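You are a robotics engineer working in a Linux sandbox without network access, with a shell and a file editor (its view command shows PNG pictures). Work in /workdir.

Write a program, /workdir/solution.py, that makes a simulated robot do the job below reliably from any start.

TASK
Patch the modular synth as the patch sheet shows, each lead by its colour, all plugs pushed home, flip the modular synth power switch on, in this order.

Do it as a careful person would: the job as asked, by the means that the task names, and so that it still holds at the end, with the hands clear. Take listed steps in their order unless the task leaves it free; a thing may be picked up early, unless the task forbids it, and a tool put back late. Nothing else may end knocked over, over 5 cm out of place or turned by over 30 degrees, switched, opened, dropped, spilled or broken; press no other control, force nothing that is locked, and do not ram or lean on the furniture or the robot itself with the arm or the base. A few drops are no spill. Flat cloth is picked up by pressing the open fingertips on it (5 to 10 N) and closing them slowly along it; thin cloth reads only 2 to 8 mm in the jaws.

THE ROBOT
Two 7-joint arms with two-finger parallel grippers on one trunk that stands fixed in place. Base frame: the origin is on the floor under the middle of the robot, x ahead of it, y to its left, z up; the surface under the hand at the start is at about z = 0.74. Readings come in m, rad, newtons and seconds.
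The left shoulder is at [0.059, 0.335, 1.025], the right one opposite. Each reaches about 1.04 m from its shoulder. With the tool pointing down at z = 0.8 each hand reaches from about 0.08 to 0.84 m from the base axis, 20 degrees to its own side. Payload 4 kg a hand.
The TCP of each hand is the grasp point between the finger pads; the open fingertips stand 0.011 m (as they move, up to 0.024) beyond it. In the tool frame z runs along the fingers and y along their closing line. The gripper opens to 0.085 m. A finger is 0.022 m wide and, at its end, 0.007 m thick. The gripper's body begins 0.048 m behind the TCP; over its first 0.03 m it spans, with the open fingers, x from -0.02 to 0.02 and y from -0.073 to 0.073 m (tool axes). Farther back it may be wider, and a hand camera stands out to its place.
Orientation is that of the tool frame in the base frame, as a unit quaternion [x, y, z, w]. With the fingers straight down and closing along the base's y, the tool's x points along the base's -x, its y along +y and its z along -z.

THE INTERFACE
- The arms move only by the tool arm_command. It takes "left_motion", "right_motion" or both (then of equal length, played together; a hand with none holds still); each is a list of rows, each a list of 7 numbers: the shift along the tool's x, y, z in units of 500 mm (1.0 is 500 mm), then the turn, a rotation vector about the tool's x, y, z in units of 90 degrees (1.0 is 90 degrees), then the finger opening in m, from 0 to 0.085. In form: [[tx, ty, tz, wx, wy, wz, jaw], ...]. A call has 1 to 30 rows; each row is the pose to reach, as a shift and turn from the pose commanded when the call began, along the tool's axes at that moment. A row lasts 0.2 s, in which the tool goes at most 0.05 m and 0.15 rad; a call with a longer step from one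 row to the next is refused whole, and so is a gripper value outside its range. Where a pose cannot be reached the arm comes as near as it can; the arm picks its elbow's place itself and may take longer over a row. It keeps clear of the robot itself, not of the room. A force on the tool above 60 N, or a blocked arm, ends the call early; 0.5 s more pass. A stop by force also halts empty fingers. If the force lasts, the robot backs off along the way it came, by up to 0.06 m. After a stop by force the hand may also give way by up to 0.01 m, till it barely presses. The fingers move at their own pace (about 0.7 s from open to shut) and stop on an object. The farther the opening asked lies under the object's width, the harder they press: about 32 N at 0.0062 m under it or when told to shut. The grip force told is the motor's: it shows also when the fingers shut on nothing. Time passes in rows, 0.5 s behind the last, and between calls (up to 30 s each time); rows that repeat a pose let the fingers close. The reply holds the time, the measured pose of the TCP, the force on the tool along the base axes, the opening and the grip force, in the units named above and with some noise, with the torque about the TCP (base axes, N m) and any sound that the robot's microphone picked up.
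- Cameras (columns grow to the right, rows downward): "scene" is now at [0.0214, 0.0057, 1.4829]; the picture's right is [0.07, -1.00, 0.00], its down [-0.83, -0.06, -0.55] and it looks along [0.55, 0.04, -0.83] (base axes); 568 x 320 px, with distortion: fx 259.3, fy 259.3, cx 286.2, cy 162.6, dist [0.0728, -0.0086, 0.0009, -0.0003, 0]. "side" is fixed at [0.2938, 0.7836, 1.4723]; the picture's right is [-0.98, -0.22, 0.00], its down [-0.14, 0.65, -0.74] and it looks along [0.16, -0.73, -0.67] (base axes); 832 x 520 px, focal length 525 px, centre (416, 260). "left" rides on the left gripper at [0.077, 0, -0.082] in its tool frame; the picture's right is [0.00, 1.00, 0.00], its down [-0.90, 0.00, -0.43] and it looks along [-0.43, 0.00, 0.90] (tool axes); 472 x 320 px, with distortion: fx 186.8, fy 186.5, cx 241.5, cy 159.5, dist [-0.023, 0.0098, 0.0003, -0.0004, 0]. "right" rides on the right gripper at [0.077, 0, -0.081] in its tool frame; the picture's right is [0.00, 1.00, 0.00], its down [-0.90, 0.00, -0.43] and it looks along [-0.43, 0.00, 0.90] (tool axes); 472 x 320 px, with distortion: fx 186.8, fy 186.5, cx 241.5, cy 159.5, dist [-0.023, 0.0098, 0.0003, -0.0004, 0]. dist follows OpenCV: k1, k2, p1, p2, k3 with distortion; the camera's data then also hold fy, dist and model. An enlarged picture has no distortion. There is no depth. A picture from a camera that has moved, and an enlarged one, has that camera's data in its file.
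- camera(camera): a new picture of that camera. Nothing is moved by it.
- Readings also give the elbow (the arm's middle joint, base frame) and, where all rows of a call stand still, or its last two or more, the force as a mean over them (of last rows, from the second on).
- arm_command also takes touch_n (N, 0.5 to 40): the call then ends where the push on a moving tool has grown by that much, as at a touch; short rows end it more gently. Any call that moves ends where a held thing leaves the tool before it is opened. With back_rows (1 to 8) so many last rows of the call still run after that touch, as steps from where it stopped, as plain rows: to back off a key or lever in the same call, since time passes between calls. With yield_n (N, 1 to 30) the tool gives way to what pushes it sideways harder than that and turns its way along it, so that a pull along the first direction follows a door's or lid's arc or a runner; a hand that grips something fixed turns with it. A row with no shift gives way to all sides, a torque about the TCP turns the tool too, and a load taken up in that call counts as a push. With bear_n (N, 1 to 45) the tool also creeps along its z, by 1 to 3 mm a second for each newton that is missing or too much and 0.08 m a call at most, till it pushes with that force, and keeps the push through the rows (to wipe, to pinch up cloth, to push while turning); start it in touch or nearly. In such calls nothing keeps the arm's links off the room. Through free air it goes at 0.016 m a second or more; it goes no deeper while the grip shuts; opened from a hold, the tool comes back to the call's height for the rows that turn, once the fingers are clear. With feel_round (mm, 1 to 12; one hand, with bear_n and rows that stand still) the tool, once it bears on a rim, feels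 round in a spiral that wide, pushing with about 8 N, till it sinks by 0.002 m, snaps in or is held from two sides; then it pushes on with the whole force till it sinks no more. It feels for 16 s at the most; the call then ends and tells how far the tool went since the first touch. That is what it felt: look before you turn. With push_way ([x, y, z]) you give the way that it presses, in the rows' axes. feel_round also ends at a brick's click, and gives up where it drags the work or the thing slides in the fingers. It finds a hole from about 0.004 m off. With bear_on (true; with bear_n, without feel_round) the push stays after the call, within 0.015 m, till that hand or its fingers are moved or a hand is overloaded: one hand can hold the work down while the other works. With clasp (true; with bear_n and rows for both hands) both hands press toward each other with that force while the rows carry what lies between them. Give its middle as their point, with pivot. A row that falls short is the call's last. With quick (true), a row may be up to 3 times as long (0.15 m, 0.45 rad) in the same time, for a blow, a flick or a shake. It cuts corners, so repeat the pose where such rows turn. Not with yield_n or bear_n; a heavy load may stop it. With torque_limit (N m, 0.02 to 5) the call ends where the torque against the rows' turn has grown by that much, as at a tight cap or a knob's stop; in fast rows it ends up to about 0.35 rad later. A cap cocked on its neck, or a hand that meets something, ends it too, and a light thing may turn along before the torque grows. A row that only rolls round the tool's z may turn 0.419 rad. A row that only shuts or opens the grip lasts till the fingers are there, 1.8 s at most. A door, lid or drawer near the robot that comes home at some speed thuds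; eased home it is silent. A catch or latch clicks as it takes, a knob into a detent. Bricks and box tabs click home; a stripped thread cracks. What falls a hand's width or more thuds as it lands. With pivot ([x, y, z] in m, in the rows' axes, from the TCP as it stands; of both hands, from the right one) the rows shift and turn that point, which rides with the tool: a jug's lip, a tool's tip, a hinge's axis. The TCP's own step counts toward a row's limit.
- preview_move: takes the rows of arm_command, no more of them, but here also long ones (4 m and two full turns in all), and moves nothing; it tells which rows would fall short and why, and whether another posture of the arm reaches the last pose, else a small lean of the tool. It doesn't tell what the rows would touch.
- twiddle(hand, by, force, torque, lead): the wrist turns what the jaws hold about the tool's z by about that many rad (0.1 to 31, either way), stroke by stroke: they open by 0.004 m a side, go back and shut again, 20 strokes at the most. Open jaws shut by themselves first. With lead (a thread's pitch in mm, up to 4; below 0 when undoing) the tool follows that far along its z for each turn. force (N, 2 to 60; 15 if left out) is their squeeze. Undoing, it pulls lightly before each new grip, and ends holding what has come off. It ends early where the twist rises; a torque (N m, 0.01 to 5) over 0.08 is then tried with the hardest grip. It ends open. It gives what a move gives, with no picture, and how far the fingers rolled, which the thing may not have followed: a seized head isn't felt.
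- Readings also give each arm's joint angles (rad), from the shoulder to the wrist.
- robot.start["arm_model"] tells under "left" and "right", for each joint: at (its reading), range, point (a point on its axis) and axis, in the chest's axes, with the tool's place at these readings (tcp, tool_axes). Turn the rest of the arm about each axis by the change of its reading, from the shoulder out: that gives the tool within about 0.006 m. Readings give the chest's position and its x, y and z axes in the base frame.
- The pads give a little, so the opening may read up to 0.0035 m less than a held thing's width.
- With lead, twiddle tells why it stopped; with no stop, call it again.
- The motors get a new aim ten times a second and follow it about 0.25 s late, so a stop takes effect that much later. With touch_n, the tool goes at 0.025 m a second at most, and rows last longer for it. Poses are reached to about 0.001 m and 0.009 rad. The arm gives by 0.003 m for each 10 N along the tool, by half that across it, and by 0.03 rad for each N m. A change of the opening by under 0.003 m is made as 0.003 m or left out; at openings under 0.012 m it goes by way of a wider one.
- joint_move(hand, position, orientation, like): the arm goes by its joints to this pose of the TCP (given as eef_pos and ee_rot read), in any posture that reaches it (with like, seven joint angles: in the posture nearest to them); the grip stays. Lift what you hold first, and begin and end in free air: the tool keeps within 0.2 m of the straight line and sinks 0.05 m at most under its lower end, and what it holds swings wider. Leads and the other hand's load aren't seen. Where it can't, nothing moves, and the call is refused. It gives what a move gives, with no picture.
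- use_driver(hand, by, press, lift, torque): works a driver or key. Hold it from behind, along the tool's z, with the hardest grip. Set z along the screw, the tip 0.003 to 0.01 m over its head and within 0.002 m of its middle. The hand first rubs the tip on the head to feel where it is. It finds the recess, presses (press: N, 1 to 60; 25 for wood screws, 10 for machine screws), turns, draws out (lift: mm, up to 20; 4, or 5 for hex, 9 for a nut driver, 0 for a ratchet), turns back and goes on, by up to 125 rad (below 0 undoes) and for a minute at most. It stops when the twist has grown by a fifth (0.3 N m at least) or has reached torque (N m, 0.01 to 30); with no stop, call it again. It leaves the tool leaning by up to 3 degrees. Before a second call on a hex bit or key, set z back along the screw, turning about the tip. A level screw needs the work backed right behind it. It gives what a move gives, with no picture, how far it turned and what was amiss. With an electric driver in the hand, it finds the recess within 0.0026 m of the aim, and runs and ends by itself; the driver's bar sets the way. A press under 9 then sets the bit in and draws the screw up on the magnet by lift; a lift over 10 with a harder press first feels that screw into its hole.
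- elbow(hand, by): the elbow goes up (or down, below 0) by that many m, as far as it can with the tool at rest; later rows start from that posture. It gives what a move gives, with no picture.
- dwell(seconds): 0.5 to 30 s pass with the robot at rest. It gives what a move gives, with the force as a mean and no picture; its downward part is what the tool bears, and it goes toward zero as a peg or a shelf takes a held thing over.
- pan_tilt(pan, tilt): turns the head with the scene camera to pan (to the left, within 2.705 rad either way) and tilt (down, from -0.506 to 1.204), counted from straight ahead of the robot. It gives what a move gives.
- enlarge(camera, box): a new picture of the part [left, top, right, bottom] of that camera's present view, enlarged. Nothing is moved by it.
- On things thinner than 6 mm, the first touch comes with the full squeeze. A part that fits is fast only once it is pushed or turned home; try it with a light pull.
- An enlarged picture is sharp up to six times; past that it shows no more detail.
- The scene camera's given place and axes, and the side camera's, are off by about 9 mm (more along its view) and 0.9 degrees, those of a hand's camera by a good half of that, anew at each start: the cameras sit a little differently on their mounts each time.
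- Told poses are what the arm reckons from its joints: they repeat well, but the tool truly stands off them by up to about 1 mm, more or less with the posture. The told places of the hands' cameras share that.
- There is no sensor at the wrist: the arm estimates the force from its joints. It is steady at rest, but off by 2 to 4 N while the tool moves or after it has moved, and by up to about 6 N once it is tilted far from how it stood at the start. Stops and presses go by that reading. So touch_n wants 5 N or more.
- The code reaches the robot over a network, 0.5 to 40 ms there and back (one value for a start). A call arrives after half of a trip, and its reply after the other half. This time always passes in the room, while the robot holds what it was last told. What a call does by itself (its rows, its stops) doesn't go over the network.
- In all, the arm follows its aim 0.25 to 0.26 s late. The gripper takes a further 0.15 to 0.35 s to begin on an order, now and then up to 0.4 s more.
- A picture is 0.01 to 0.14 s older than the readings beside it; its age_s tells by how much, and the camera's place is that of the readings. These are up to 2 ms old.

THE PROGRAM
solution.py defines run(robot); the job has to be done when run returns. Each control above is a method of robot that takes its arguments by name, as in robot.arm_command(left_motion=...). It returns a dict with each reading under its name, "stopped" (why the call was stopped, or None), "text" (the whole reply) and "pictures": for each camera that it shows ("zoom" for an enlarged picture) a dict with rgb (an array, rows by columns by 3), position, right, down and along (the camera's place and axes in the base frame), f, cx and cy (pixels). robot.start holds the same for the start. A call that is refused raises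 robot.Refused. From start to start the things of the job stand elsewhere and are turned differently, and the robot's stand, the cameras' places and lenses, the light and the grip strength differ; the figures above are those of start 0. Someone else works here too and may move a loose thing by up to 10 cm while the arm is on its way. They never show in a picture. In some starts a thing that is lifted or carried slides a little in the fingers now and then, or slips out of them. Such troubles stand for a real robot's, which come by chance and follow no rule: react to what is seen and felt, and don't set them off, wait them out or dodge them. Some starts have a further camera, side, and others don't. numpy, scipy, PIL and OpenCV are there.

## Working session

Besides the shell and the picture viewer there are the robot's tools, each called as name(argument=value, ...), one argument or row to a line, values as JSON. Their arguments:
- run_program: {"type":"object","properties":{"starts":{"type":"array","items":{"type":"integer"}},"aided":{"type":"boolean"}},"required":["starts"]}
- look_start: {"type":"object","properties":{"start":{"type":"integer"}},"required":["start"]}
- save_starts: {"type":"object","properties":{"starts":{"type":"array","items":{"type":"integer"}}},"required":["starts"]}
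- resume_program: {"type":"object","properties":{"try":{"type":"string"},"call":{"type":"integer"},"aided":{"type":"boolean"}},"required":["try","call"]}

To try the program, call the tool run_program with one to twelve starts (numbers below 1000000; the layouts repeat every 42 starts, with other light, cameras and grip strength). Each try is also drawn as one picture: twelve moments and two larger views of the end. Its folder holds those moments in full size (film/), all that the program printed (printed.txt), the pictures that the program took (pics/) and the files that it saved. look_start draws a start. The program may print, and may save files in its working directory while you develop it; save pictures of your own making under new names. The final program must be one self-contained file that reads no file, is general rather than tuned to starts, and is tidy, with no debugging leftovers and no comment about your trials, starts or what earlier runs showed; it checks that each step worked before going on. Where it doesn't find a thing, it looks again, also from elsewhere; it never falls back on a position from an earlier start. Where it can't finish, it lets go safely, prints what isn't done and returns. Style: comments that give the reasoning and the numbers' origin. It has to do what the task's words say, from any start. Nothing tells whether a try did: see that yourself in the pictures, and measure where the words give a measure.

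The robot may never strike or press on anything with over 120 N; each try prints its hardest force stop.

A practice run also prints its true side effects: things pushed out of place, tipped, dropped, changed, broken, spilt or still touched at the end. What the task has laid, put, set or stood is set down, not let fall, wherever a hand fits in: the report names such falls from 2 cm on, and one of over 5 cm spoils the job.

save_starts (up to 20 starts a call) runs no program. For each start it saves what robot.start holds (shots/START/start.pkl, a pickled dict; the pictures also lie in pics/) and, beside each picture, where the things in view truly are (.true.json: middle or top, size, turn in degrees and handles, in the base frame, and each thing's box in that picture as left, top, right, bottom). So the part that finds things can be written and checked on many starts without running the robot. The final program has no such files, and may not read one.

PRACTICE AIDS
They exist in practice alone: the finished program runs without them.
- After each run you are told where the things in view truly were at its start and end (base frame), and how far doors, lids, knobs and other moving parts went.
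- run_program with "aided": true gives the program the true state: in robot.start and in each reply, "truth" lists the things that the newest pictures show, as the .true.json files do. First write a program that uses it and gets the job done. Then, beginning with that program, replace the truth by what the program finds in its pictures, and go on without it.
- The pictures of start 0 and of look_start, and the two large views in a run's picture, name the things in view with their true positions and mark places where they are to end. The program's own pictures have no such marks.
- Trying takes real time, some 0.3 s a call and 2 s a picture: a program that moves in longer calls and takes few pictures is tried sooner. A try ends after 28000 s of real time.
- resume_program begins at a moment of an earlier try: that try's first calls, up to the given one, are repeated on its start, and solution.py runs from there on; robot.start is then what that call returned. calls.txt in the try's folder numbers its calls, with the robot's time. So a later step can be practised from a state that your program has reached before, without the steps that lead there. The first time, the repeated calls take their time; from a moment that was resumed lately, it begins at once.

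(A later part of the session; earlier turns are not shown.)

```bash
cd /workdir && cat src/00_head.py src/05_dev.py src/10_math.py src/20_kin.py src/30_room.py
```

```text
"""Patch the modular synth as its patch sheet shows, then switch it on."""

import copy
import itertools
from collections import namedtuple

import cv2
import numpy as np
from scipy import ndimage
from scipy.optimize import least_squares, linear_sum_assignment
from scipy.spatial.distance import cdist
from scipy.spatial.transform import Rotation

TABLE_Z = 0.74          # as given; replaced by the panel's measured height less PANEL_HEIGHT
JOINT_MARGIN = 0.08     # rad kept from every joint's end
TRIES = 6               # troubles borne with one lead before it is given up

# The synth's make, in m, in panel axes: u to the right, v away from the player, w up,
# from the middle of the third module's face plate.
PITCH = 0.058                       # from module to module
ROWS = (0.012, -0.023, -0.058)      # v of the three jacks of a module
PLATE = (0.02875, 0.0835)           # half sides of a face plate; plates 0, 2 and 4 are white
PANEL_HEIGHT = 0.062                # over the table
CASE = [((-0.166, -0.089, -0.07), (0.268, 0.089, 0.0)),     # the box and its two wooden cheeks
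        ((-0.166, -0.092, -0.07), (-0.151, 0.092, 0.005)), ((0.253, -0.092, -0.07), (0.268, 0.092, 0.005))]
KNOB_V, KNOB_HEIGHT, KNOB_RADIUS = 0.054, 0.022, 0.011
ROCKER = (0.222, -0.031)

# The patch sheet: A3, leaning back on its stand. Its drawing has the panel's 6 x 3 jacks on a regular grid,
# given here in shares of its width (from the left) and height (from below).
SHEET = (0.417, 0.297)
SHEET_LEAN = np.radians(30)
SHEET_COLUMNS = 0.107 + 0.1562 * np.arange(6)
SHEET_ROWS = 0.702 - 0.14 * np.arange(3)

# A plug, measured from its foot, where the pin leaves the eight-sided body.
PIN, BODY, RELIEF = 0.014, 0.03, 0.008
PIN_RADIUS, PLUG_RADIUS = 0.00175, 0.0056
CABLE = 0.29

# Tints (see View.tints) of the colours that leads come in, and of what lies behind them.
COLOURS = {"red": (0.74, 0.36), "orange": (0.44, 0.83), "yellow": (0.12, 0.8), "green": (-0.47, 0.08),
           "blue": (-0.29, -0.66), "purple": (0.31, -0.46), "pink": (0.49, 0.0)}
BACKDROPS = {"wood": (0.21, 0.42), "dim room": (0.03, -0.36)}


class Trouble(Exception):
    """A step did not work out; the caller may try another way."""


import pickle, base64, zlib
LOG = [0, 0, 0]
N_LEADS = 7
STATE = None
PINS = []
def log(*things):
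  with open("log.txt", "a") as f:
    with np.printoptions(precision=4, suppress=True, linewidth=200):
        print(f"[{LOG[0]:.0f}s c{LOG[2]} f{LOG[1]}]", *[round(float(t), 4) if isinstance(t, (float, np.floating)) else t for t in things], file=f)
def shot(views, plug):
    LOG[1] += 1
    ims = []
    for v in views:
        im = v.rgb[..., ::-1].copy()
        for p in v.project(np.vstack([plug_rims(v, plug)[0], plug.at(PIN)])):
            cv2.circle(im, tuple(np.clip(np.round(p * 16), -9e4, 9e4).astype(int).tolist()), 14, (255, 255, 255), -1, cv2.LINE_AA, 4)
        ims.append(im)
    cv2.imwrite(f"fit{LOG[1]:03d}.jpg", np.hstack(ims))
class Counted:
    def __init__(s, robot):
        s.r, s.Refused, s.start = robot, robot.Refused, dict(robot.start)
        if STATE:
            s.state = pickle.loads(zlib.decompress(base64.b64decode(STATE)))
            LOG[2] = s.state["call"]
            s.start = dict(s.state["reading"], arm_model=robot.start["arm_model"], pictures={
                k: dict(v, rgb=np.zeros((v["size"][1], v["size"][0], 3), np.uint8)) for k, v in s.state["lenses"].items()})
    def __getattr__(s, name):
        def f(**k):
            out = getattr(s.r, name)(**k)
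            LOG[2] += 1
            return out
        return f
def checkpoint(job, name):
    L = {}
    for k in job.eyes.lenses:
        v = job.eyes.lens(k)
        L[k] = dict(position=v.told.p, right=v.told.R[:, 0], down=v.told.R[:, 1], along=v.told.R[:, 2], f=v.f[0], fy=v.f[1],
                    cx=v.middle[0] + .5, cy=v.middle[1] + .5, dist=v.dist, size=v.size)
    st = dict(call=LOG[2], lenses=L, reading={k: v for k, v in job.reading.items() if k not in ("pictures", "truth")},
              mounts=job.eyes.mounts, whites=job.eyes.whites, panel=(job.room.panel.origin, job.room.panel.yaw), sheet=job.room.sheet,
              plugged=job.room.plugged, patch=job.patch,
              hands={n: (tuple(h.aim), h.jaw, h.held and tuple(h.held)) for n, h in job.hands.items()})
    pickle.dump(st, open(f"state{LOG[2]:04d}_{name}.pkl", "wb"))
def restore(job):
    if not STATE:
        return False
    st = job.robot.state
    job.eyes.mounts, job.eyes.whites, job.patch = st["mounts"], st["whites"], st["patch"]
    job.room.panel, job.room.sheet, job.room.plugged = Panel(*st["panel"]), st["sheet"], st["plugged"]
    for n, (aim, jaw, held) in st["hands"].items():
        h = job.hands[n]
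        h.aim, h.jaw, h.held = Pose(*aim), jaw, held and Plug(*held)
    return True


# ---------------------------------------------------------------- geometry

UP = np.array([0.0, 0.0, 1.0])
Pose = namedtuple("Pose", "p R")


def norm(v):
    return np.linalg.norm(v, axis=-1)


def unit(v):
    v = np.asarray(v, float)
    return v / np.maximum(norm(v), 1e-12)[..., None]


def wrapped(angle):
    return (angle + np.pi) % (2 * np.pi) - np.pi


def rotation(vector):
    return Rotation.from_rotvec(np.array(vector, float)).as_matrix()


def turn_of(matrix):
    return Rotation.from_matrix(matrix).as_rotvec()


def orthonormal(matrix):
    return Rotation.from_matrix(matrix).as_matrix()


def level(heading):
    return np.array([np.cos(heading), np.sin(heading), 0.0])


def frame(z, x):
    """Axes with the given z and an x as near to the given one as can be."""
    z = unit(z)
    x = unit(x - z * (z @ x))
    return np.stack([x, np.cross(z, x), z], 1)


def attitude(heading, tilt):
    """Tool axes with the camera behind the fingers as seen along the heading, and the fingers
    swung from straight down towards the heading by tilt (above 0 the camera is the low side)."""
    ahead = level(heading)
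    return frame(np.sin(tilt) * ahead - np.cos(tilt) * UP, -np.cos(tilt) * ahead - np.sin(tilt) * UP)


def shifted(pose, by):
    return Pose(pose.p + by, pose.R)


def between(a, b, share):
    return Pose(a.p + share * (b.p - a.p), a.R @ rotation(share * turn_of(a.R.T @ b.R)))


# ---------------------------------------------------------------- kinematics

def turns(axis, angles):
    """Rotation matrices about one unit axis, for an array of angles."""
    k = np.cross(np.eye(3), axis)
    a = np.asarray(angles)[..., None, None]
    return np.eye(3) + np.sin(a) * k + (1 - np.cos(a)) * (k @ k)


def zyz(m):
    """Both sets of z-y-z Euler angles of the matrices m."""
    a = np.arctan2(m[:, 1, 2], m[:, 0, 2])
    b = np.arccos(np.clip(m[:, 2, 2], -1, 1))
    c = np.arctan2(m[:, 2, 1], -m[:, 2, 0])
    return np.stack([a, b, c], 1), np.stack([a + np.pi, -b, c + np.pi], 1)


class Chain:
    """One arm's kinematics, from robot.start["arm_model"]."""

    def __init__(self, model, chest, chest_axes):
        self.at = np.array(model["at"])
        self.low, self.high = np.array(model["range"]).T
        self.points = chest + np.array(model["point"]) @ chest_axes
        self.axes = unit(np.array(model["axis"]) @ chest_axes)
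        self.tcp = chest + np.array(model["tcp"]) @ chest_axes
        self.tool = orthonormal((np.array(model["tool_axes"]) @ chest_axes).T)
        # At all-zero readings the arm points straight up; that gives its lengths and each joint's sense.
        tcp, self.tool0, points, axes = (a[0] for a in self.forward(np.zeros((1, 7))))
        self.sense = np.sign(axes[np.arange(7), [2, 1, 2, 1, 2, 1, 2]])
        self.shoulder = np.array([*points[0, :2], points[1, 2]])
        self.upper, self.fore, self.hand = np.diff([*points[[1, 3, 5], 2], tcp[2]])

    def forward(self, q):
        """TCP, tool axes, joint points and joint axes for each row of q."""
        rot = np.tile(np.eye(3), (len(q), 1, 1))
        shift = np.zeros((len(q), 3))
        points, axes = [], []
        for point, axis, angle in zip(self.points, self.axes, (q - self.at).T):
            points.append(rot @ point + shift)
            axes.append(rot @ axis)
            rot = rot @ turns(axis, angle)
            shift = points[-1] - rot @ point
        return rot @ self.tcp + shift, rot @ self.tool, np.stack(points, 1), np.stack(axes, 1)

    def margin(self, q):
        return np.minimum(q - self.low, self.high - q).min(-1)

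    def postures(self, pose):
        """Joint angles that reach the pose, for elbows swung every 9 degrees and both wrist flips."""
        reach = pose.p - self.hand * pose.R[:, 2] - self.shoulder
        d = norm(reach)
        bend = (d * d - self.upper ** 2 - self.fore ** 2) / (2 * self.upper * self.fore)
        if abs(bend) > 0.99:
            return np.zeros((0, 7))
        bend = np.arccos(bend)
        n = reach / d
        top = unit(UP - n * n[2])
        swing = np.radians(np.arange(-90, 91, 9))[:, None]
        along = (d * d + self.upper ** 2 - self.fore ** 2) / (2 * d)
        elbow = along * n + np.sqrt(self.upper ** 2 - along ** 2) * (np.cos(swing) * top + np.sin(swing) * np.cross(n, top))
        z = unit(elbow)
        y = unit(np.cross(z, reach - elbow))
        upper = np.stack([np.cross(y, z), y, z], -1)
        wrist = (upper @ turns(np.eye(3)[1], bend)).transpose(0, 2, 1) @ pose.R @ self.tool0.T
        q = np.vstack([np.c_[s, np.full(len(s), bend), w] for s in zyz(upper) for w in zyz(wrist)])
        q = wrapped(q * self.sense)
        q = q[self.margin(q) > -0.05]
        # The links are set off sideways by some 12 mm, which the closed form leaves out: polish by Newton steps.
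        for _ in range(4):
            if not len(q):
                return q
            p, rot, points, axes = self.forward(q)
            miss = np.c_[pose.p - p, 0.5 * np.cross(rot, pose.R, axis=-2).sum(-1)]
            jac = np.concatenate([np.cross(axes, p[:, None] - points), axes], -1)
            q = q + (jac @ np.linalg.solve(jac.transpose(0, 2, 1) @ jac + 1e-5 * np.eye(6), miss[..., None]))[..., 0]
        return q[(norm(miss) < 0.002) & (self.margin(q) > JOINT_MARGIN)]


# ---------------------------------------------------------------- obstacles and routes

class Panel:
    """Where the synth's front panel lies."""

    def __init__(self, origin, yaw):
        self.origin, self.yaw = np.array(origin), yaw
        self.axes = np.array([level(yaw - np.pi / 2), level(yaw), UP])

    def place(self, uvw):
        return self.origin + np.asarray(uvw) @ self.axes

    def local(self, points):
        return (points - self.origin) @ self.axes.T

    def jack(self, jack):
        column, row = jack
        return self.place([(column - 2) * PITCH, ROWS[row], 0.001])


def box_distance(points, low, high):
    out = np.maximum(np.asarray(low) - points, points - np.asarray(high))
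    return norm(np.maximum(out, 0)) + np.minimum(out.max(-1), 0)


def post_distance(points, foot, height, radius):
    rel = points - foot
    rel[..., 2] -= np.clip(rel[..., 2], 0, height - radius)
    return norm(rel) - radius


def fingertip(gap):
    """How far the fingertips stand beyond the TCP: they swing on 57.5 mm links, from 11 mm (open) to 24 mm."""
    return np.sqrt(0.0575 ** 2 - (gap / 2 - 0.0057) ** 2) - 0.033


FINGER_BALLS = 10


def hand_balls(gap):
    """The hand's outline as balls (x, y, z, radius) in tool axes; the first FINGER_BALLS are the fingers."""
    h, tip = gap / 2, fingertip(gap)
    paired = [(x, h + 0.007, tip - back, 0.007) for x in (-0.004, 0.004) for back in (0.007, 0.019)]
    paired += [(0, h + 0.006, tip - 0.033, 0.012), (0, h + 0.022, tip - 0.049, 0.013),
               (0, 0.038 + 0.58 * h, -0.045 - 0.4 * h, 0.012), (0, 0.053 + 0.15 * h, -0.066 - 0.5 * h, 0.013),
               (0, 0.012 + h / 2, -0.045, 0.02), (0, 0.025, -0.08, 0.024), (0.06, 0.026, -0.152, 0.025)]
    single = [(0, 0, -z, 0.041) for z in (0.125, 0.165, 0.21, 0.26)]
    single += [(-0.043, 0, -0.097, 0.022), (0.083, 0, -0.099, 0.021), (0.055, 0, -0.113, 0.012), (0.06, 0, -0.152, 0.025)]
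    return np.array([(x, side * y, z, r) for x, y, z, r in paired for side in (1, -1)] + single)


def hand_outline(p, rot, gap):
    balls = hand_balls(gap)
    return p[:, None] + balls[:, :3] @ rot.transpose(0, 2, 1), balls[:, 3]


def arm_outline(chain, q, gap):
    """Middles and radii of balls round hand, forearm and upper arm, for each row of q."""
    p, rot, joints, _ = chain.forward(q)
    middles, radii = hand_outline(p, rot, gap)
    share = np.linspace(0, 1, 7)[:-1, None]
    links = [joints[:, a, None] * (1 - share) + joints[:, b, None] * share for a, b in ((5, 3), (3, 1))]
    return np.concatenate([middles, *links], 1), np.r_[radii, np.full(12, 0.058)]


class Room:
    """What the arms must keep off."""

    def __init__(self):
        self.panel = None
        self.sheet = None       # (middle of the lower edge, axes: along it, up its face, out of its face)
        self.plugged = {}       # jack -> colour
        self.dangling = None    # the tip of a plug that hangs from a hand

    @property
    def table(self):
        return TABLE_Z if self.panel is None else self.panel.origin[2] - PANEL_HEIGHT

    def clearance(self, middles, radii, loops=False, skip=None):
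        """Least room round each set of balls. Fingers may come down to the table. With loops, the air
        that leads arch or hang through counts too; skip is a jack whose plug is meant to be touched."""
        room = middles[..., 2] - self.table
        room[:, :FINGER_BALLS] += 0.02
        room = np.minimum(room, post_distance(middles, (0, 0, TABLE_Z), 0.85, 0.07))    # the head's mast
        for side in (-1, 1):                                                            # the arms' pedestals
            room[:, :-9] = np.minimum(room[:, :-9], post_distance(middles[:, :-9], (0.06, 0.33 * side, TABLE_Z), 0.35, 0.065))
        if self.panel is not None:
            local = self.panel.local(middles)
            room = np.min([room, *(box_distance(local, *box) for box in CASE)], 0)
            posts = [((c - 2) * PITCH, KNOB_V, KNOB_HEIGHT + 0.004, KNOB_RADIUS) for c in range(6)]
            posts += [((c - 2) * PITCH, ROWS[r], 0.042, 0.006) for c, r in self.plugged if (c, r) != skip]
            posts += [(ROCKER[0], ROCKER[1] + v, 0.017, 0.011) for v in (-0.009, 0.009)]
            for u, v, height, radius in posts:
                room = np.minimum(room, post_distance(local, (u, v, 0), height, radius))
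            if loops and self.plugged:
                room = np.minimum(room, box_distance(local, (-0.15, -0.08, 0), (0.21, 0.12, 0.16)))
        if loops and self.dangling is not None:
            room = np.minimum(room, post_distance(middles, self.dangling, 0.3, 0.012))
        if self.sheet is not None:
            local = (middles - self.sheet[0]) @ self.sheet[1].T
            room = np.minimum(room, box_distance(local, (-SHEET[0] / 2, 0, -0.2), (SHEET[0] / 2, SHEET[1], 0)) - 0.012)
        return (room - radii).min(-1)


def apart(middles, radii, other_middles, other_radii):
    """Least distance from each set of balls to one other set."""
    gaps = cdist(middles.reshape(-1, 3), other_middles) - other_radii
    return (gaps.min(1).reshape(len(middles), len(radii)) - radii).min(-1)


def strain(chain, q):
    """What speaks against a posture: joints near their ends, a low elbow, a straight wrist or shoulder."""
    elbow = chain.forward(q)[2][:, 3, 2]
    return (6 * np.maximum(0, 0.3 - chain.margin(q)) + 5 * np.maximum(0, 1.22 - elbow)
            + 3 * np.maximum(0, 0.45 - q[:, 3]) + 2 * np.maximum(0, 0.25 - abs(q[:, 5])) + 2 * np.maximum(0, 0.2 - abs(q[:, 1])))


def steps_through(poses):
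    """The poses with others put in, 6 cm or 0.3 rad apart at most, and where the given ones stand in that list."""
    steps, marks = [poses[0]], [0]
    for a, b in zip(poses, poses[1:]):
        n = int(max(norm(b.p - a.p) / 0.06, norm(turn_of(a.R.T @ b.R)) / 0.3)) + 1
        steps += [between(a, b, k / n) for k in range(1, n + 1)]
        marks.append(len(steps) - 1)
    return steps, marks


def thread(chain, steps, free, first, first_cost=None):
    """Cheapest run of postures through the steps that begins with one of first (dynamic programming).
    free(q, k) tells which postures are clear at step k. Gives (cost, postures), or None."""
    cost = np.zeros(len(first)) if first_cost is None else first_cost
    layers, links = [first], []
    for k, pose in enumerate(steps[1:], 1):
        before, q = layers[-1], chain.postures(pose)
        if not len(q) or not len(before):
            return None
        q = q[free(q, k)]
        travel = norm(q[None] - before[:, None])
        i, j = np.nonzero(travel < 1.8)
        if not len(i):
            return None
        # Two postures follow one another only if the tool stays on its way half way between them.
        half = between(steps[k - 1], pose, 0.5)
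        p, rot = chain.forward((before[i] + q[j]) / 2)[:2]
        keep = (norm(p - half.p) < 0.012) & ((rot * half.R).sum((1, 2)) > 2.99)
        total = np.full(travel.shape, np.inf)
        total[i[keep], j[keep]] = (cost[:, None] + 0.3 * travel + 0.3 * travel ** 2)[i[keep], j[keep]]
        alive = np.isfinite(total.min(0))
        if not alive.any():
            return None
        layers.append(q[alive])
        links.append(total.argmin(0)[alive])
        cost = total.min(0)[alive] + strain(chain, q[alive]) * (1.0 if k == len(steps) - 1 else 0.15)
    if not len(cost):
        return None
    index = [int(cost.argmin())]
    for link in links[::-1]:
        index.append(link[index[-1]])
    return cost.min(), np.array([layer[i] for layer, i in zip(layers, index[::-1])])
```

```bash
cd /workdir && cat src/40_hand.py src/50_view.py
```

```text
# ---------------------------------------------------------------- one hand

class Hand:
    """Moves one arm. Long moves go by joints, in postures planned here; short ones go straight."""

    def __init__(self, job, name):
        self.job, self.name, self.side = job, name, 1 if name == "left" else -1
        start = job.reading
        self.chain = Chain(start["arm_model"][name], np.array(start["chest position"]), np.array(start["chest axes"]))
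        self.aim = self.pose
        self.jaw = min(self.gap, 0.085)
        self.other = None
        self.held = None        # the plug between the fingers, in tool axes

    def read(self, what):
        return self.job.reading[f"{self.name}_{what}"]

    @property
    def pose(self):
        return Pose(np.array(self.read("eef_pos")), Rotation.from_quat(self.read("ee_rot")).as_matrix())

    @property
    def q(self):
        return np.array(self.read("joint angles"))

    @property
    def gap(self):
        return self.read("finger_gap")

    @property
    def force(self):
        return np.array(self.read("ft_force"))

    def outline(self):
        middles, radii = arm_outline(self.chain, self.q[None], self.gap)
        return middles[0], radii

    def room_round(self, q, loops=False, alone=False, skip=None):
        """Least room round the arm in each posture; the other arm counts as 12 mm stouter than it is."""
        middles, radii = arm_outline(self.chain, q, max(self.gap, JAW_NARROW))
        room = self.job.room.clearance(middles, radii, loops, skip)
        return room if alone else np.minimum(room, apart(middles, radii, *self.other.outline()) - 0.012)

    # -- straight moves

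    def rows(self, pose, step, jaw):
        shift, turn = self.aim.R.T @ (pose.p - self.aim.p), turn_of(self.aim.R.T @ pose.R)
        n = min(26, int(max(norm(shift) / step, norm(turn) / 0.12)) + 1)
        return [[*(shift * k / n / 0.5).tolist(), *(turn * k / n / (np.pi / 2)).tolist(), float(jaw)] for k in range(1, n + 1)]

    def slide(self, pose, step=0.03, jaw=None, rest=0, **options):
        """Straight to the pose, then so many rows at rest. Tells whether it got there unstopped."""
        self.jaw = self.jaw if jaw is None else jaw
        rows = self.rows(pose, step, self.jaw)
        reply = self.job.call("arm_command", **{f"{self.name}_motion": rows + rows[-1:] * rest}, **options)
        short = bool(reply["stopped"]) or "out of reach" in reply["text"]
        self.aim = self.pose if short else pose
        if self.jaw == 0:
            self.check_hold()
        return not short

    def nudge(self, by, **options):
        return self.slide(shifted(self.aim, by), **options)

    def correct(self, goal):
        """From the measured pose to the goal: what the arm stands off its aim stays the same over a short way."""
        self.slide(Pose(goal.p + self.aim.p - self.pose.p, goal.R @ self.pose.R.T @ self.aim.R), step=0.01)

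    def grip(self, jaw):
        self.slide(self.aim, jaw=jaw, rest=2)

    # -- moves by joints

    def swing(self, q):
        """To the posture q, all joints together; in pieces, since the robot refuses wide swings."""
        begin = self.q
        pieces = int(abs(q - begin).max() / 1.3) + 1
        for k in range(1, pieces + 1):
            self.joint_step(begin + (q - begin) * k / pieces)

    def joint_step(self, q, halvings=2):
        p, rot = (a[0] for a in self.chain.forward(q[None])[:2])
        try:
            reply = self.job.call("joint_move", hand=self.name, position=p.tolist(),
                                  orientation=Rotation.from_matrix(rot).as_quat().tolist(), like=q.tolist())
        except self.job.robot.Refused as refusal:
            if not halvings:
                raise Trouble(f"the {self.name} arm's move was refused ({refusal})")
            self.joint_step((self.q + q) / 2, halvings - 1)
            return self.joint_step(q, halvings - 1)
        self.aim = self.pose if reply["stopped"] else Pose(p, rot)
        if reply["stopped"] and norm(self.pose.p - p) > 0.01:
            raise Trouble(f"the {self.name} arm was stopped ({reply['stopped']})")

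    def way_to(self, goal):
        """Postures that lead the empty hand to the posture goal, over the things on the table; None if there are none."""
        begin, table = self.q, self.job.room.table

        def spare(q):
            """Room to spare: to solid things, to the leads' loops, and to the bench, which holds things that
            are not modelled, so that the arm had better stay high and near the work."""
            middles = arm_outline(self.chain, q, self.gap)[0]
            bench = np.minimum(middles[..., 2] - table - 0.17, np.minimum(0.9 - abs(middles[..., 1]), middles[..., 0] + 0.25))
            return np.c_[self.room_round(q) - 0.02, self.room_round(q, loops=True) - 0.01, bench.min(1)]

        ends = np.array([begin, goal])
        places, short = self.chain.forward(ends)[0], np.minimum(spare(ends), 0) - 0.004

        def clear(a, b):
            # Where an end of the way is short of room, so may be the postures near it.
            q = np.linspace(a, b, int(abs(b - a).max() / 0.06) + 2)
            away = norm(self.chain.forward(q)[0][:, None] - places)[..., None]
            return (spare(q) > np.minimum((short + [0.08, 0.2, 0.2] * away).min(1), 0)).all()

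        if clear(begin, goal):
            return [goal]
        # Else grow ways from both ends through ever wider scattered postures, till one posture joins both.
        trees = [[begin]], [[goal]]
        for spread in np.linspace(0.1, 1.0, 500):
            via = begin + self.job.random.random() * (goal - begin) + self.job.random.normal(0, spread, 7)
            if self.chain.margin(via) < JOINT_MARGIN or not clear(via, via):
                continue
            links = []
            for tree in trees:
                nearest = [tree[0]] + sorted(tree[1:], key=lambda way: norm(way[-1] - via))[:2]
                links.append(next((way for way in nearest if clear(way[-1], via)), None))
                tree += [links[-1] + [via]] if links[-1] else []
            if all(links):
                return links[0][1:] + [via] + links[1][::-1]
        return None

    def plan(self, poses, from_here=False, alone_from=99, skip=None):
        """Postures for a run of poses, begun in the present posture or else in any: (cost, postures) or None.
        From the pose numbered alone_from on, the other arm is taken to have made way."""
        steps, marks = steps_through([self.pose] * from_here + poses)
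        shared = marks[alone_from] if alone_from < len(marks) else len(steps)

        def free(q, k):
            return self.room_round(q, alone=k >= shared, skip=skip) > 0.002

        if from_here:
            return thread(self.chain, steps, free, self.q[None])
        first = self.chain.postures(steps[0])
        if not len(first):
            return None
        first = first[free(first, 0)]
        return thread(self.chain, steps, free, first, 0.25 * abs(first - self.q).max(-1) + strain(self.chain, first))

    def best_plan(self, options, enough=3, **how):
        """Of options (cost, poses, ...), cheapest first, the best of the first few that can be done,
        as (cost, postures, option); None if none can."""
        plans = []
        for option in self.job.ranked(options)[:60]:
            planned = self.plan(option[1], **how)
            if planned:
                plans.append((option[0] + planned[0], planned[1], option))
            if len(plans) == enough:
                break
        return min(plans, key=lambda plan: plan[0], default=None)

    def fly(self, posture):
        """Empty-handed to the posture."""
        way = self.way_to(posture)
        if not way:
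            raise Trouble(f"the {self.name} hand has no clear way")
        for q in way:
            self.swing(q)

    def fly_to(self, poses):
        """Empty-handed to the first of these poses that can be reached."""
        planned = self.best_plan([(k, [pose]) for k, pose in enumerate(poses)], enough=1)
        if not planned:
            raise Trouble(f"the {self.name} hand cannot get there")
        self.fly(planned[1][0])

    def trace(self, postures):
        """Along planned postures (the first is the present one), leaving out those that lie on the way anyhow."""
        p, rot = self.chain.forward(postures)[:2]

        def direct(i, j):
            way_p, way_rot = self.chain.forward(np.linspace(postures[i], postures[j], j - i + 1))[:2]
            return (abs(postures[j] - postures[i]).max() < 1.0 and norm(way_p - p[i:j + 1]).max() < 0.012
                    and (way_rot * rot[i:j + 1]).sum((1, 2)).min() > 2.98)

        i = 0
        while i < len(postures) - 1:
            i = max([i + 1] + [j for j in range(i + 2, len(postures)) if direct(i, j)])
            self.joint_step(postures[i])
            self.check_hold()
            self.other.check_hold()

    def check_hold(self):
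        if self.held is not None and self.gap < 0.002:
            self.held = None
            raise Trouble(f"the plug slipped from the {self.name} hand")


# ---------------------------------------------------------------- pictures

class View:
    """A picture with its camera. mount is the error of that camera's told pose (shift and turn, own axes),
    white the colour that it gives to the white face plates."""

    def __init__(self, picture, camera, mount, white=(200, 200, 200)):
        self.rgb, self.camera, self.white = np.ascontiguousarray(picture["rgb"]), camera, np.array(white, np.float32)
        self.masks, self.hidden = {}, np.zeros(self.rgb.shape[:2], np.uint8)
        self.told = Pose(np.array(picture["position"], float),
                         orthonormal(np.array([picture["right"], picture["down"], picture["along"]]).T))
        self.f = np.array([picture["f"], picture.get("fy", picture["f"])])
        self.middle = np.array([picture["cx"], picture["cy"]]) - 0.5     # array indices count pixel middles
        self.dist = np.array(picture.get("dist", np.zeros(5)), float)
        self.size = np.array(self.rgb.shape[1::-1])
        self.remount(mount)

    def remount(self, mount):
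        self.p, self.R = self.told.p + self.told.R @ mount[:3], self.told.R @ rotation(mount[3:])

    def depth(self, points):
        return (points - self.p) @ self.R[:, 2]

    def project(self, points):
        local = (np.asarray(points) - self.p) @ self.R
        x, y = np.moveaxis(np.clip(local[..., :2] / np.maximum(local[..., 2:], 1e-6), -2, 2), -1, 0)
        k1, k2, p1, p2, k3 = self.dist
        r = x * x + y * y
        g = 1 + r * (k1 + r * (k2 + r * k3))
        return self.middle + self.f * np.stack([x * g + 2 * p1 * x * y + p2 * (r + 2 * x * x),
                                                y * g + p1 * (r + 2 * y * y) + 2 * p2 * x * y], -1)

    def ray(self, pixels):
        pixels = np.asarray(pixels, float)
        flat = ((pixels - self.middle) / self.f).reshape(-1, 1, 2)
        flat = cv2.undistortPoints(flat, np.eye(3), self.dist).reshape(pixels.shape)
        return unit(np.concatenate([flat, np.ones_like(flat[..., :1])], -1) @ self.R.T)

    def on_level(self, pixels, z):
        rays = self.ray(pixels)
        return self.p + rays * (z - self.p[2]) / rays[..., 2:]

    def shows(self, points, border=0):
        pixels = self.project(points)
        return ((pixels >= border) & (pixels <= self.size - 1 - border)).all(-1) & (self.depth(points) > 0.02)

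    def sample(self, points, image=None):
        """The image's values at a 2-d array of points in the room; 0 outside the picture."""
        return lookup(self.rgb if image is None else image, self.project(points))

    def tints(self, rgb):
        """Red against green and yellow against blue, as logarithms: free of brightness and colour cast."""
        r, g, b = np.moveaxis(np.log((rgb + np.float32(5)) / (self.white + 5)), -1, 0)
        return np.stack([(r - g) / 2 ** 0.5, (r + g - 2 * b) / 6 ** 0.5], -1)

    def hide(self, corners):
        """Mark what lies behind the solid with these corners as unknown."""
        cv2.fillConvexPoly(self.hidden, cv2.convexHull(np.round(self.project(corners)).astype(np.int32)), 1)

    def mask(self, colour, unknown=0.5):
        """From 0 to 1 for each pixel: is it nearer to this colour than to any other, to the backdrops and to grey?"""
        if colour not in self.masks:
            tints = self.tints(cv2.GaussianBlur(self.rgb.astype(np.float32), (0, 0), 0.7))
            off = {name: tint_distance(tints, tint) for name, tint in {**COLOURS, **BACKDROPS}.items()}
            own = off.pop(colour)
            lead = np.minimum(np.min(list(off.values()), 0), norm(tints)) - own
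            self.masks[colour] = (np.clip(0.5 + lead / 0.25, 0, 1) * np.clip(3 - own / 0.15, 0, 1)).astype(np.float32)
        return np.where(self.hidden, np.float32(unknown), self.masks[colour])


def tint_distance(tints, tint):
    """Distance from a colour, which gloss may wash out and shade may deepen by a quarter."""
    tint = np.array(tint, np.float32)
    return norm(tints - np.clip(tints @ tint / (tint @ tint), 0.85, 1.25)[..., None] * tint)


def lookup(image, pixels, outside=0):
    pixels = pixels.astype(np.float32)
    return np.concatenate([cv2.remap(image, part[..., 0], part[..., 1], cv2.INTER_LINEAR, borderValue=outside)
                           for part in np.array_split(pixels, len(pixels) // 30000 + 1)])     # OpenCV's limit on rows


def falling_edges(image, pixels, normals, reach):
    """Along each normal, within reach pixels, the place where the image falls most steeply, and that slope."""
    offsets = np.arange(-reach - 1, reach + 1.01, 0.25)
    tangents = normals[:, ::-1] * [1, -1]
    lines = pixels[:, None] + offsets[:, None] * normals[:, None]
    profile = np.mean([lookup(image, lines + k * tangents[:, None], np.nan) for k in (-1, 0, 1)], 0)
    slope = -4 * ndimage.gaussian_filter1d(profile, 3, axis=1, order=1, mode="nearest")
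    row, best = np.arange(len(slope)), np.nan_to_num(slope[:, 3:-3]).argmax(1) + 3
    a, b, c = slope[row, best - 1], slope[row, best], slope[row, best + 1]
    found = offsets[best] + 0.125 * np.clip((a - c) / np.minimum(a - 2 * b + c, -1e-9), -1, 1)
    return pixels + np.nan_to_num(found)[:, None] * normals, np.where((b >= a) & (b >= c), b, 0)


def softened(misses, slack):
    """Misses for a least-squares fit in which those far beyond slack (false edges) hardly count."""
    return np.sign(misses) * slack * np.sqrt(np.log1p((misses / slack) ** 2))


def image_normals(view, points, tangents, outwards):
    pixels = view.project(points)
    along = unit(view.project(points + 0.001 * tangents) - pixels)
    normals = along[:, ::-1] * [1, -1]
    return pixels, normals * np.sign(((view.project(points + 0.001 * outwards) - pixels) * normals).sum(1))[:, None]


# ---------------------------------------------------------------- the panel

def find_panel(view, near=None):
    """Rough place of the panel, from its stripes of three white and three dark plates; None if not in view.
    With near, only places within 50 mm and 8 degrees of that panel count."""
    step = 0.004
    grid = np.arange(-190, 190) * step
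    bright = np.log(view.rgb.min(2) + np.float32(12))
    best, found = 0.55, None        # the white plates are over twice as bright as the dark ones
    for yaw in near.yaw + np.radians(np.arange(-8, 9, 2)) if near else np.radians(np.arange(-45, 46, 2.5)):
        trial = Panel((0.55, 0, TABLE_Z + PANEL_HEIGHT), yaw)
        points = trial.place(np.stack(np.broadcast_arrays(grid, grid[90:-90, None], 0), -1))
        patch = cv2.blur(view.sample(points, bright), (11, 12))
        at = {(c, j): np.roll(patch, (-j, -round((c - 2) * PITCH / step)), (0, 1)) for c in range(6) for j in (-28, -14, 0, 14, 28)}
        score = sum(np.min([at[c, j] for c in (0, 2, 4)], 0) - np.max([at[c, j] for c in (1, 3, 5)], 0) for j in (-14, 0, 14)) / 3
        score += 0.05 * sum(at[c, j] - at[c, 2 * j] for c in (0, 2, 4) for j in (-14, 14))
        for u in (-2 * PITCH, 3 * PITCH):
            score[~view.shows(points + u * trial.axes[0], 4)] = 0
        if near:
            score[norm(points - near.origin) > 0.05] = 0
        if score.max() > best:
            best, found = score.max(), Panel(points[np.unravel_index(score.argmax(), score.shape)], yaw)
    return found


def plate_rims():
    """Points on the rims of the white plates and the way out of the plate there, in panel axes."""
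    rims = [((c * PITCH + s * PLATE[0], t * PLATE[1], 0), (s, 0, 0))
            for c in (-2, 0, 2) for s in (-1, 1) for t in np.linspace(-0.88, 0.88, 23)]
    rims += [((c * PITCH + t * PLATE[0], s * PLATE[1], 0), (0, s, 0))
             for c in (-2, 0, 2) for s in (-1, 1) for t in np.linspace(-0.75, 0.75, 9)]
    return np.array(rims).transpose(1, 0, 2)


def seen_rims(view, panel, reach):
    """The plates' rims as the view shows them, sought within reach (m): their points, pixels and normals."""
    local, outwards = plate_rims()
    keep = view.shows(panel.place(local), 3)
    local, outwards = local[keep], outwards[keep] @ panel.axes
    if not len(local):
        return local, np.zeros((0, 2)), np.zeros((0, 2))
    points = panel.place(local)
    pixels, normals = image_normals(view, points, np.cross(outwards, UP), outwards)
    reach = max(2.0, reach * view.f[0] / np.median(view.depth(points)))
    pixels, slope = falling_edges(view.rgb.min(2).astype(np.float32), pixels, normals, reach)
    keep = slope > max(4, 0.3 * np.percentile(slope, 80))
    return local[keep], pixels[keep], normals[keep]


def fit_panel(views, panel, mounts, reaches, panel_play=0.03, mount_play=0.012):
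    """Fit the panel to the rims in the views, and with it the errors of the cameras named in mounts; the plays
    (m) say how far each may be off. Gives the panel, the mounts and the share of rim points that agree."""
    names = list(mounts)
    first = x = np.concatenate([panel.origin, [panel.yaw], *(mounts[name] for name in names)])
    play = np.r_[panel_play * np.array([1, 1, 0.3, 5]), np.tile(mount_play * np.repeat([1, 1.7], 3), len(names))]

    def unpack(x):
        fitted = dict(zip(names, x[4:].reshape(-1, 6)))
        for view in views:
            if view.camera in fitted:
                view.remount(fitted[view.camera])
        return Panel(x[:3], x[3]), fitted

    def rim_misses(x):
        trial = unpack(x)[0]
        return np.concatenate([((view.project(trial.place(local)) - pixels) * normals).sum(1)
                               for view, (local, pixels, normals) in zip(views, seen)])

    for reach in reaches:
        seen = [seen_rims(view, unpack(x)[0], reach) for view in views]
        x = least_squares(lambda x: np.r_[softened(rim_misses(x), max(0.6, reach * 200)), (x - first) / play],
                          x, x_scale=0.001, max_nfev=25).x
    panel, fitted = unpack(x)
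    in_view = sum(view.shows(panel.place(plate_rims()[0]), 3).sum() for view in views)
    return panel, fitted, (abs(rim_misses(x)) < 1).sum() / max(in_view, 40)
```

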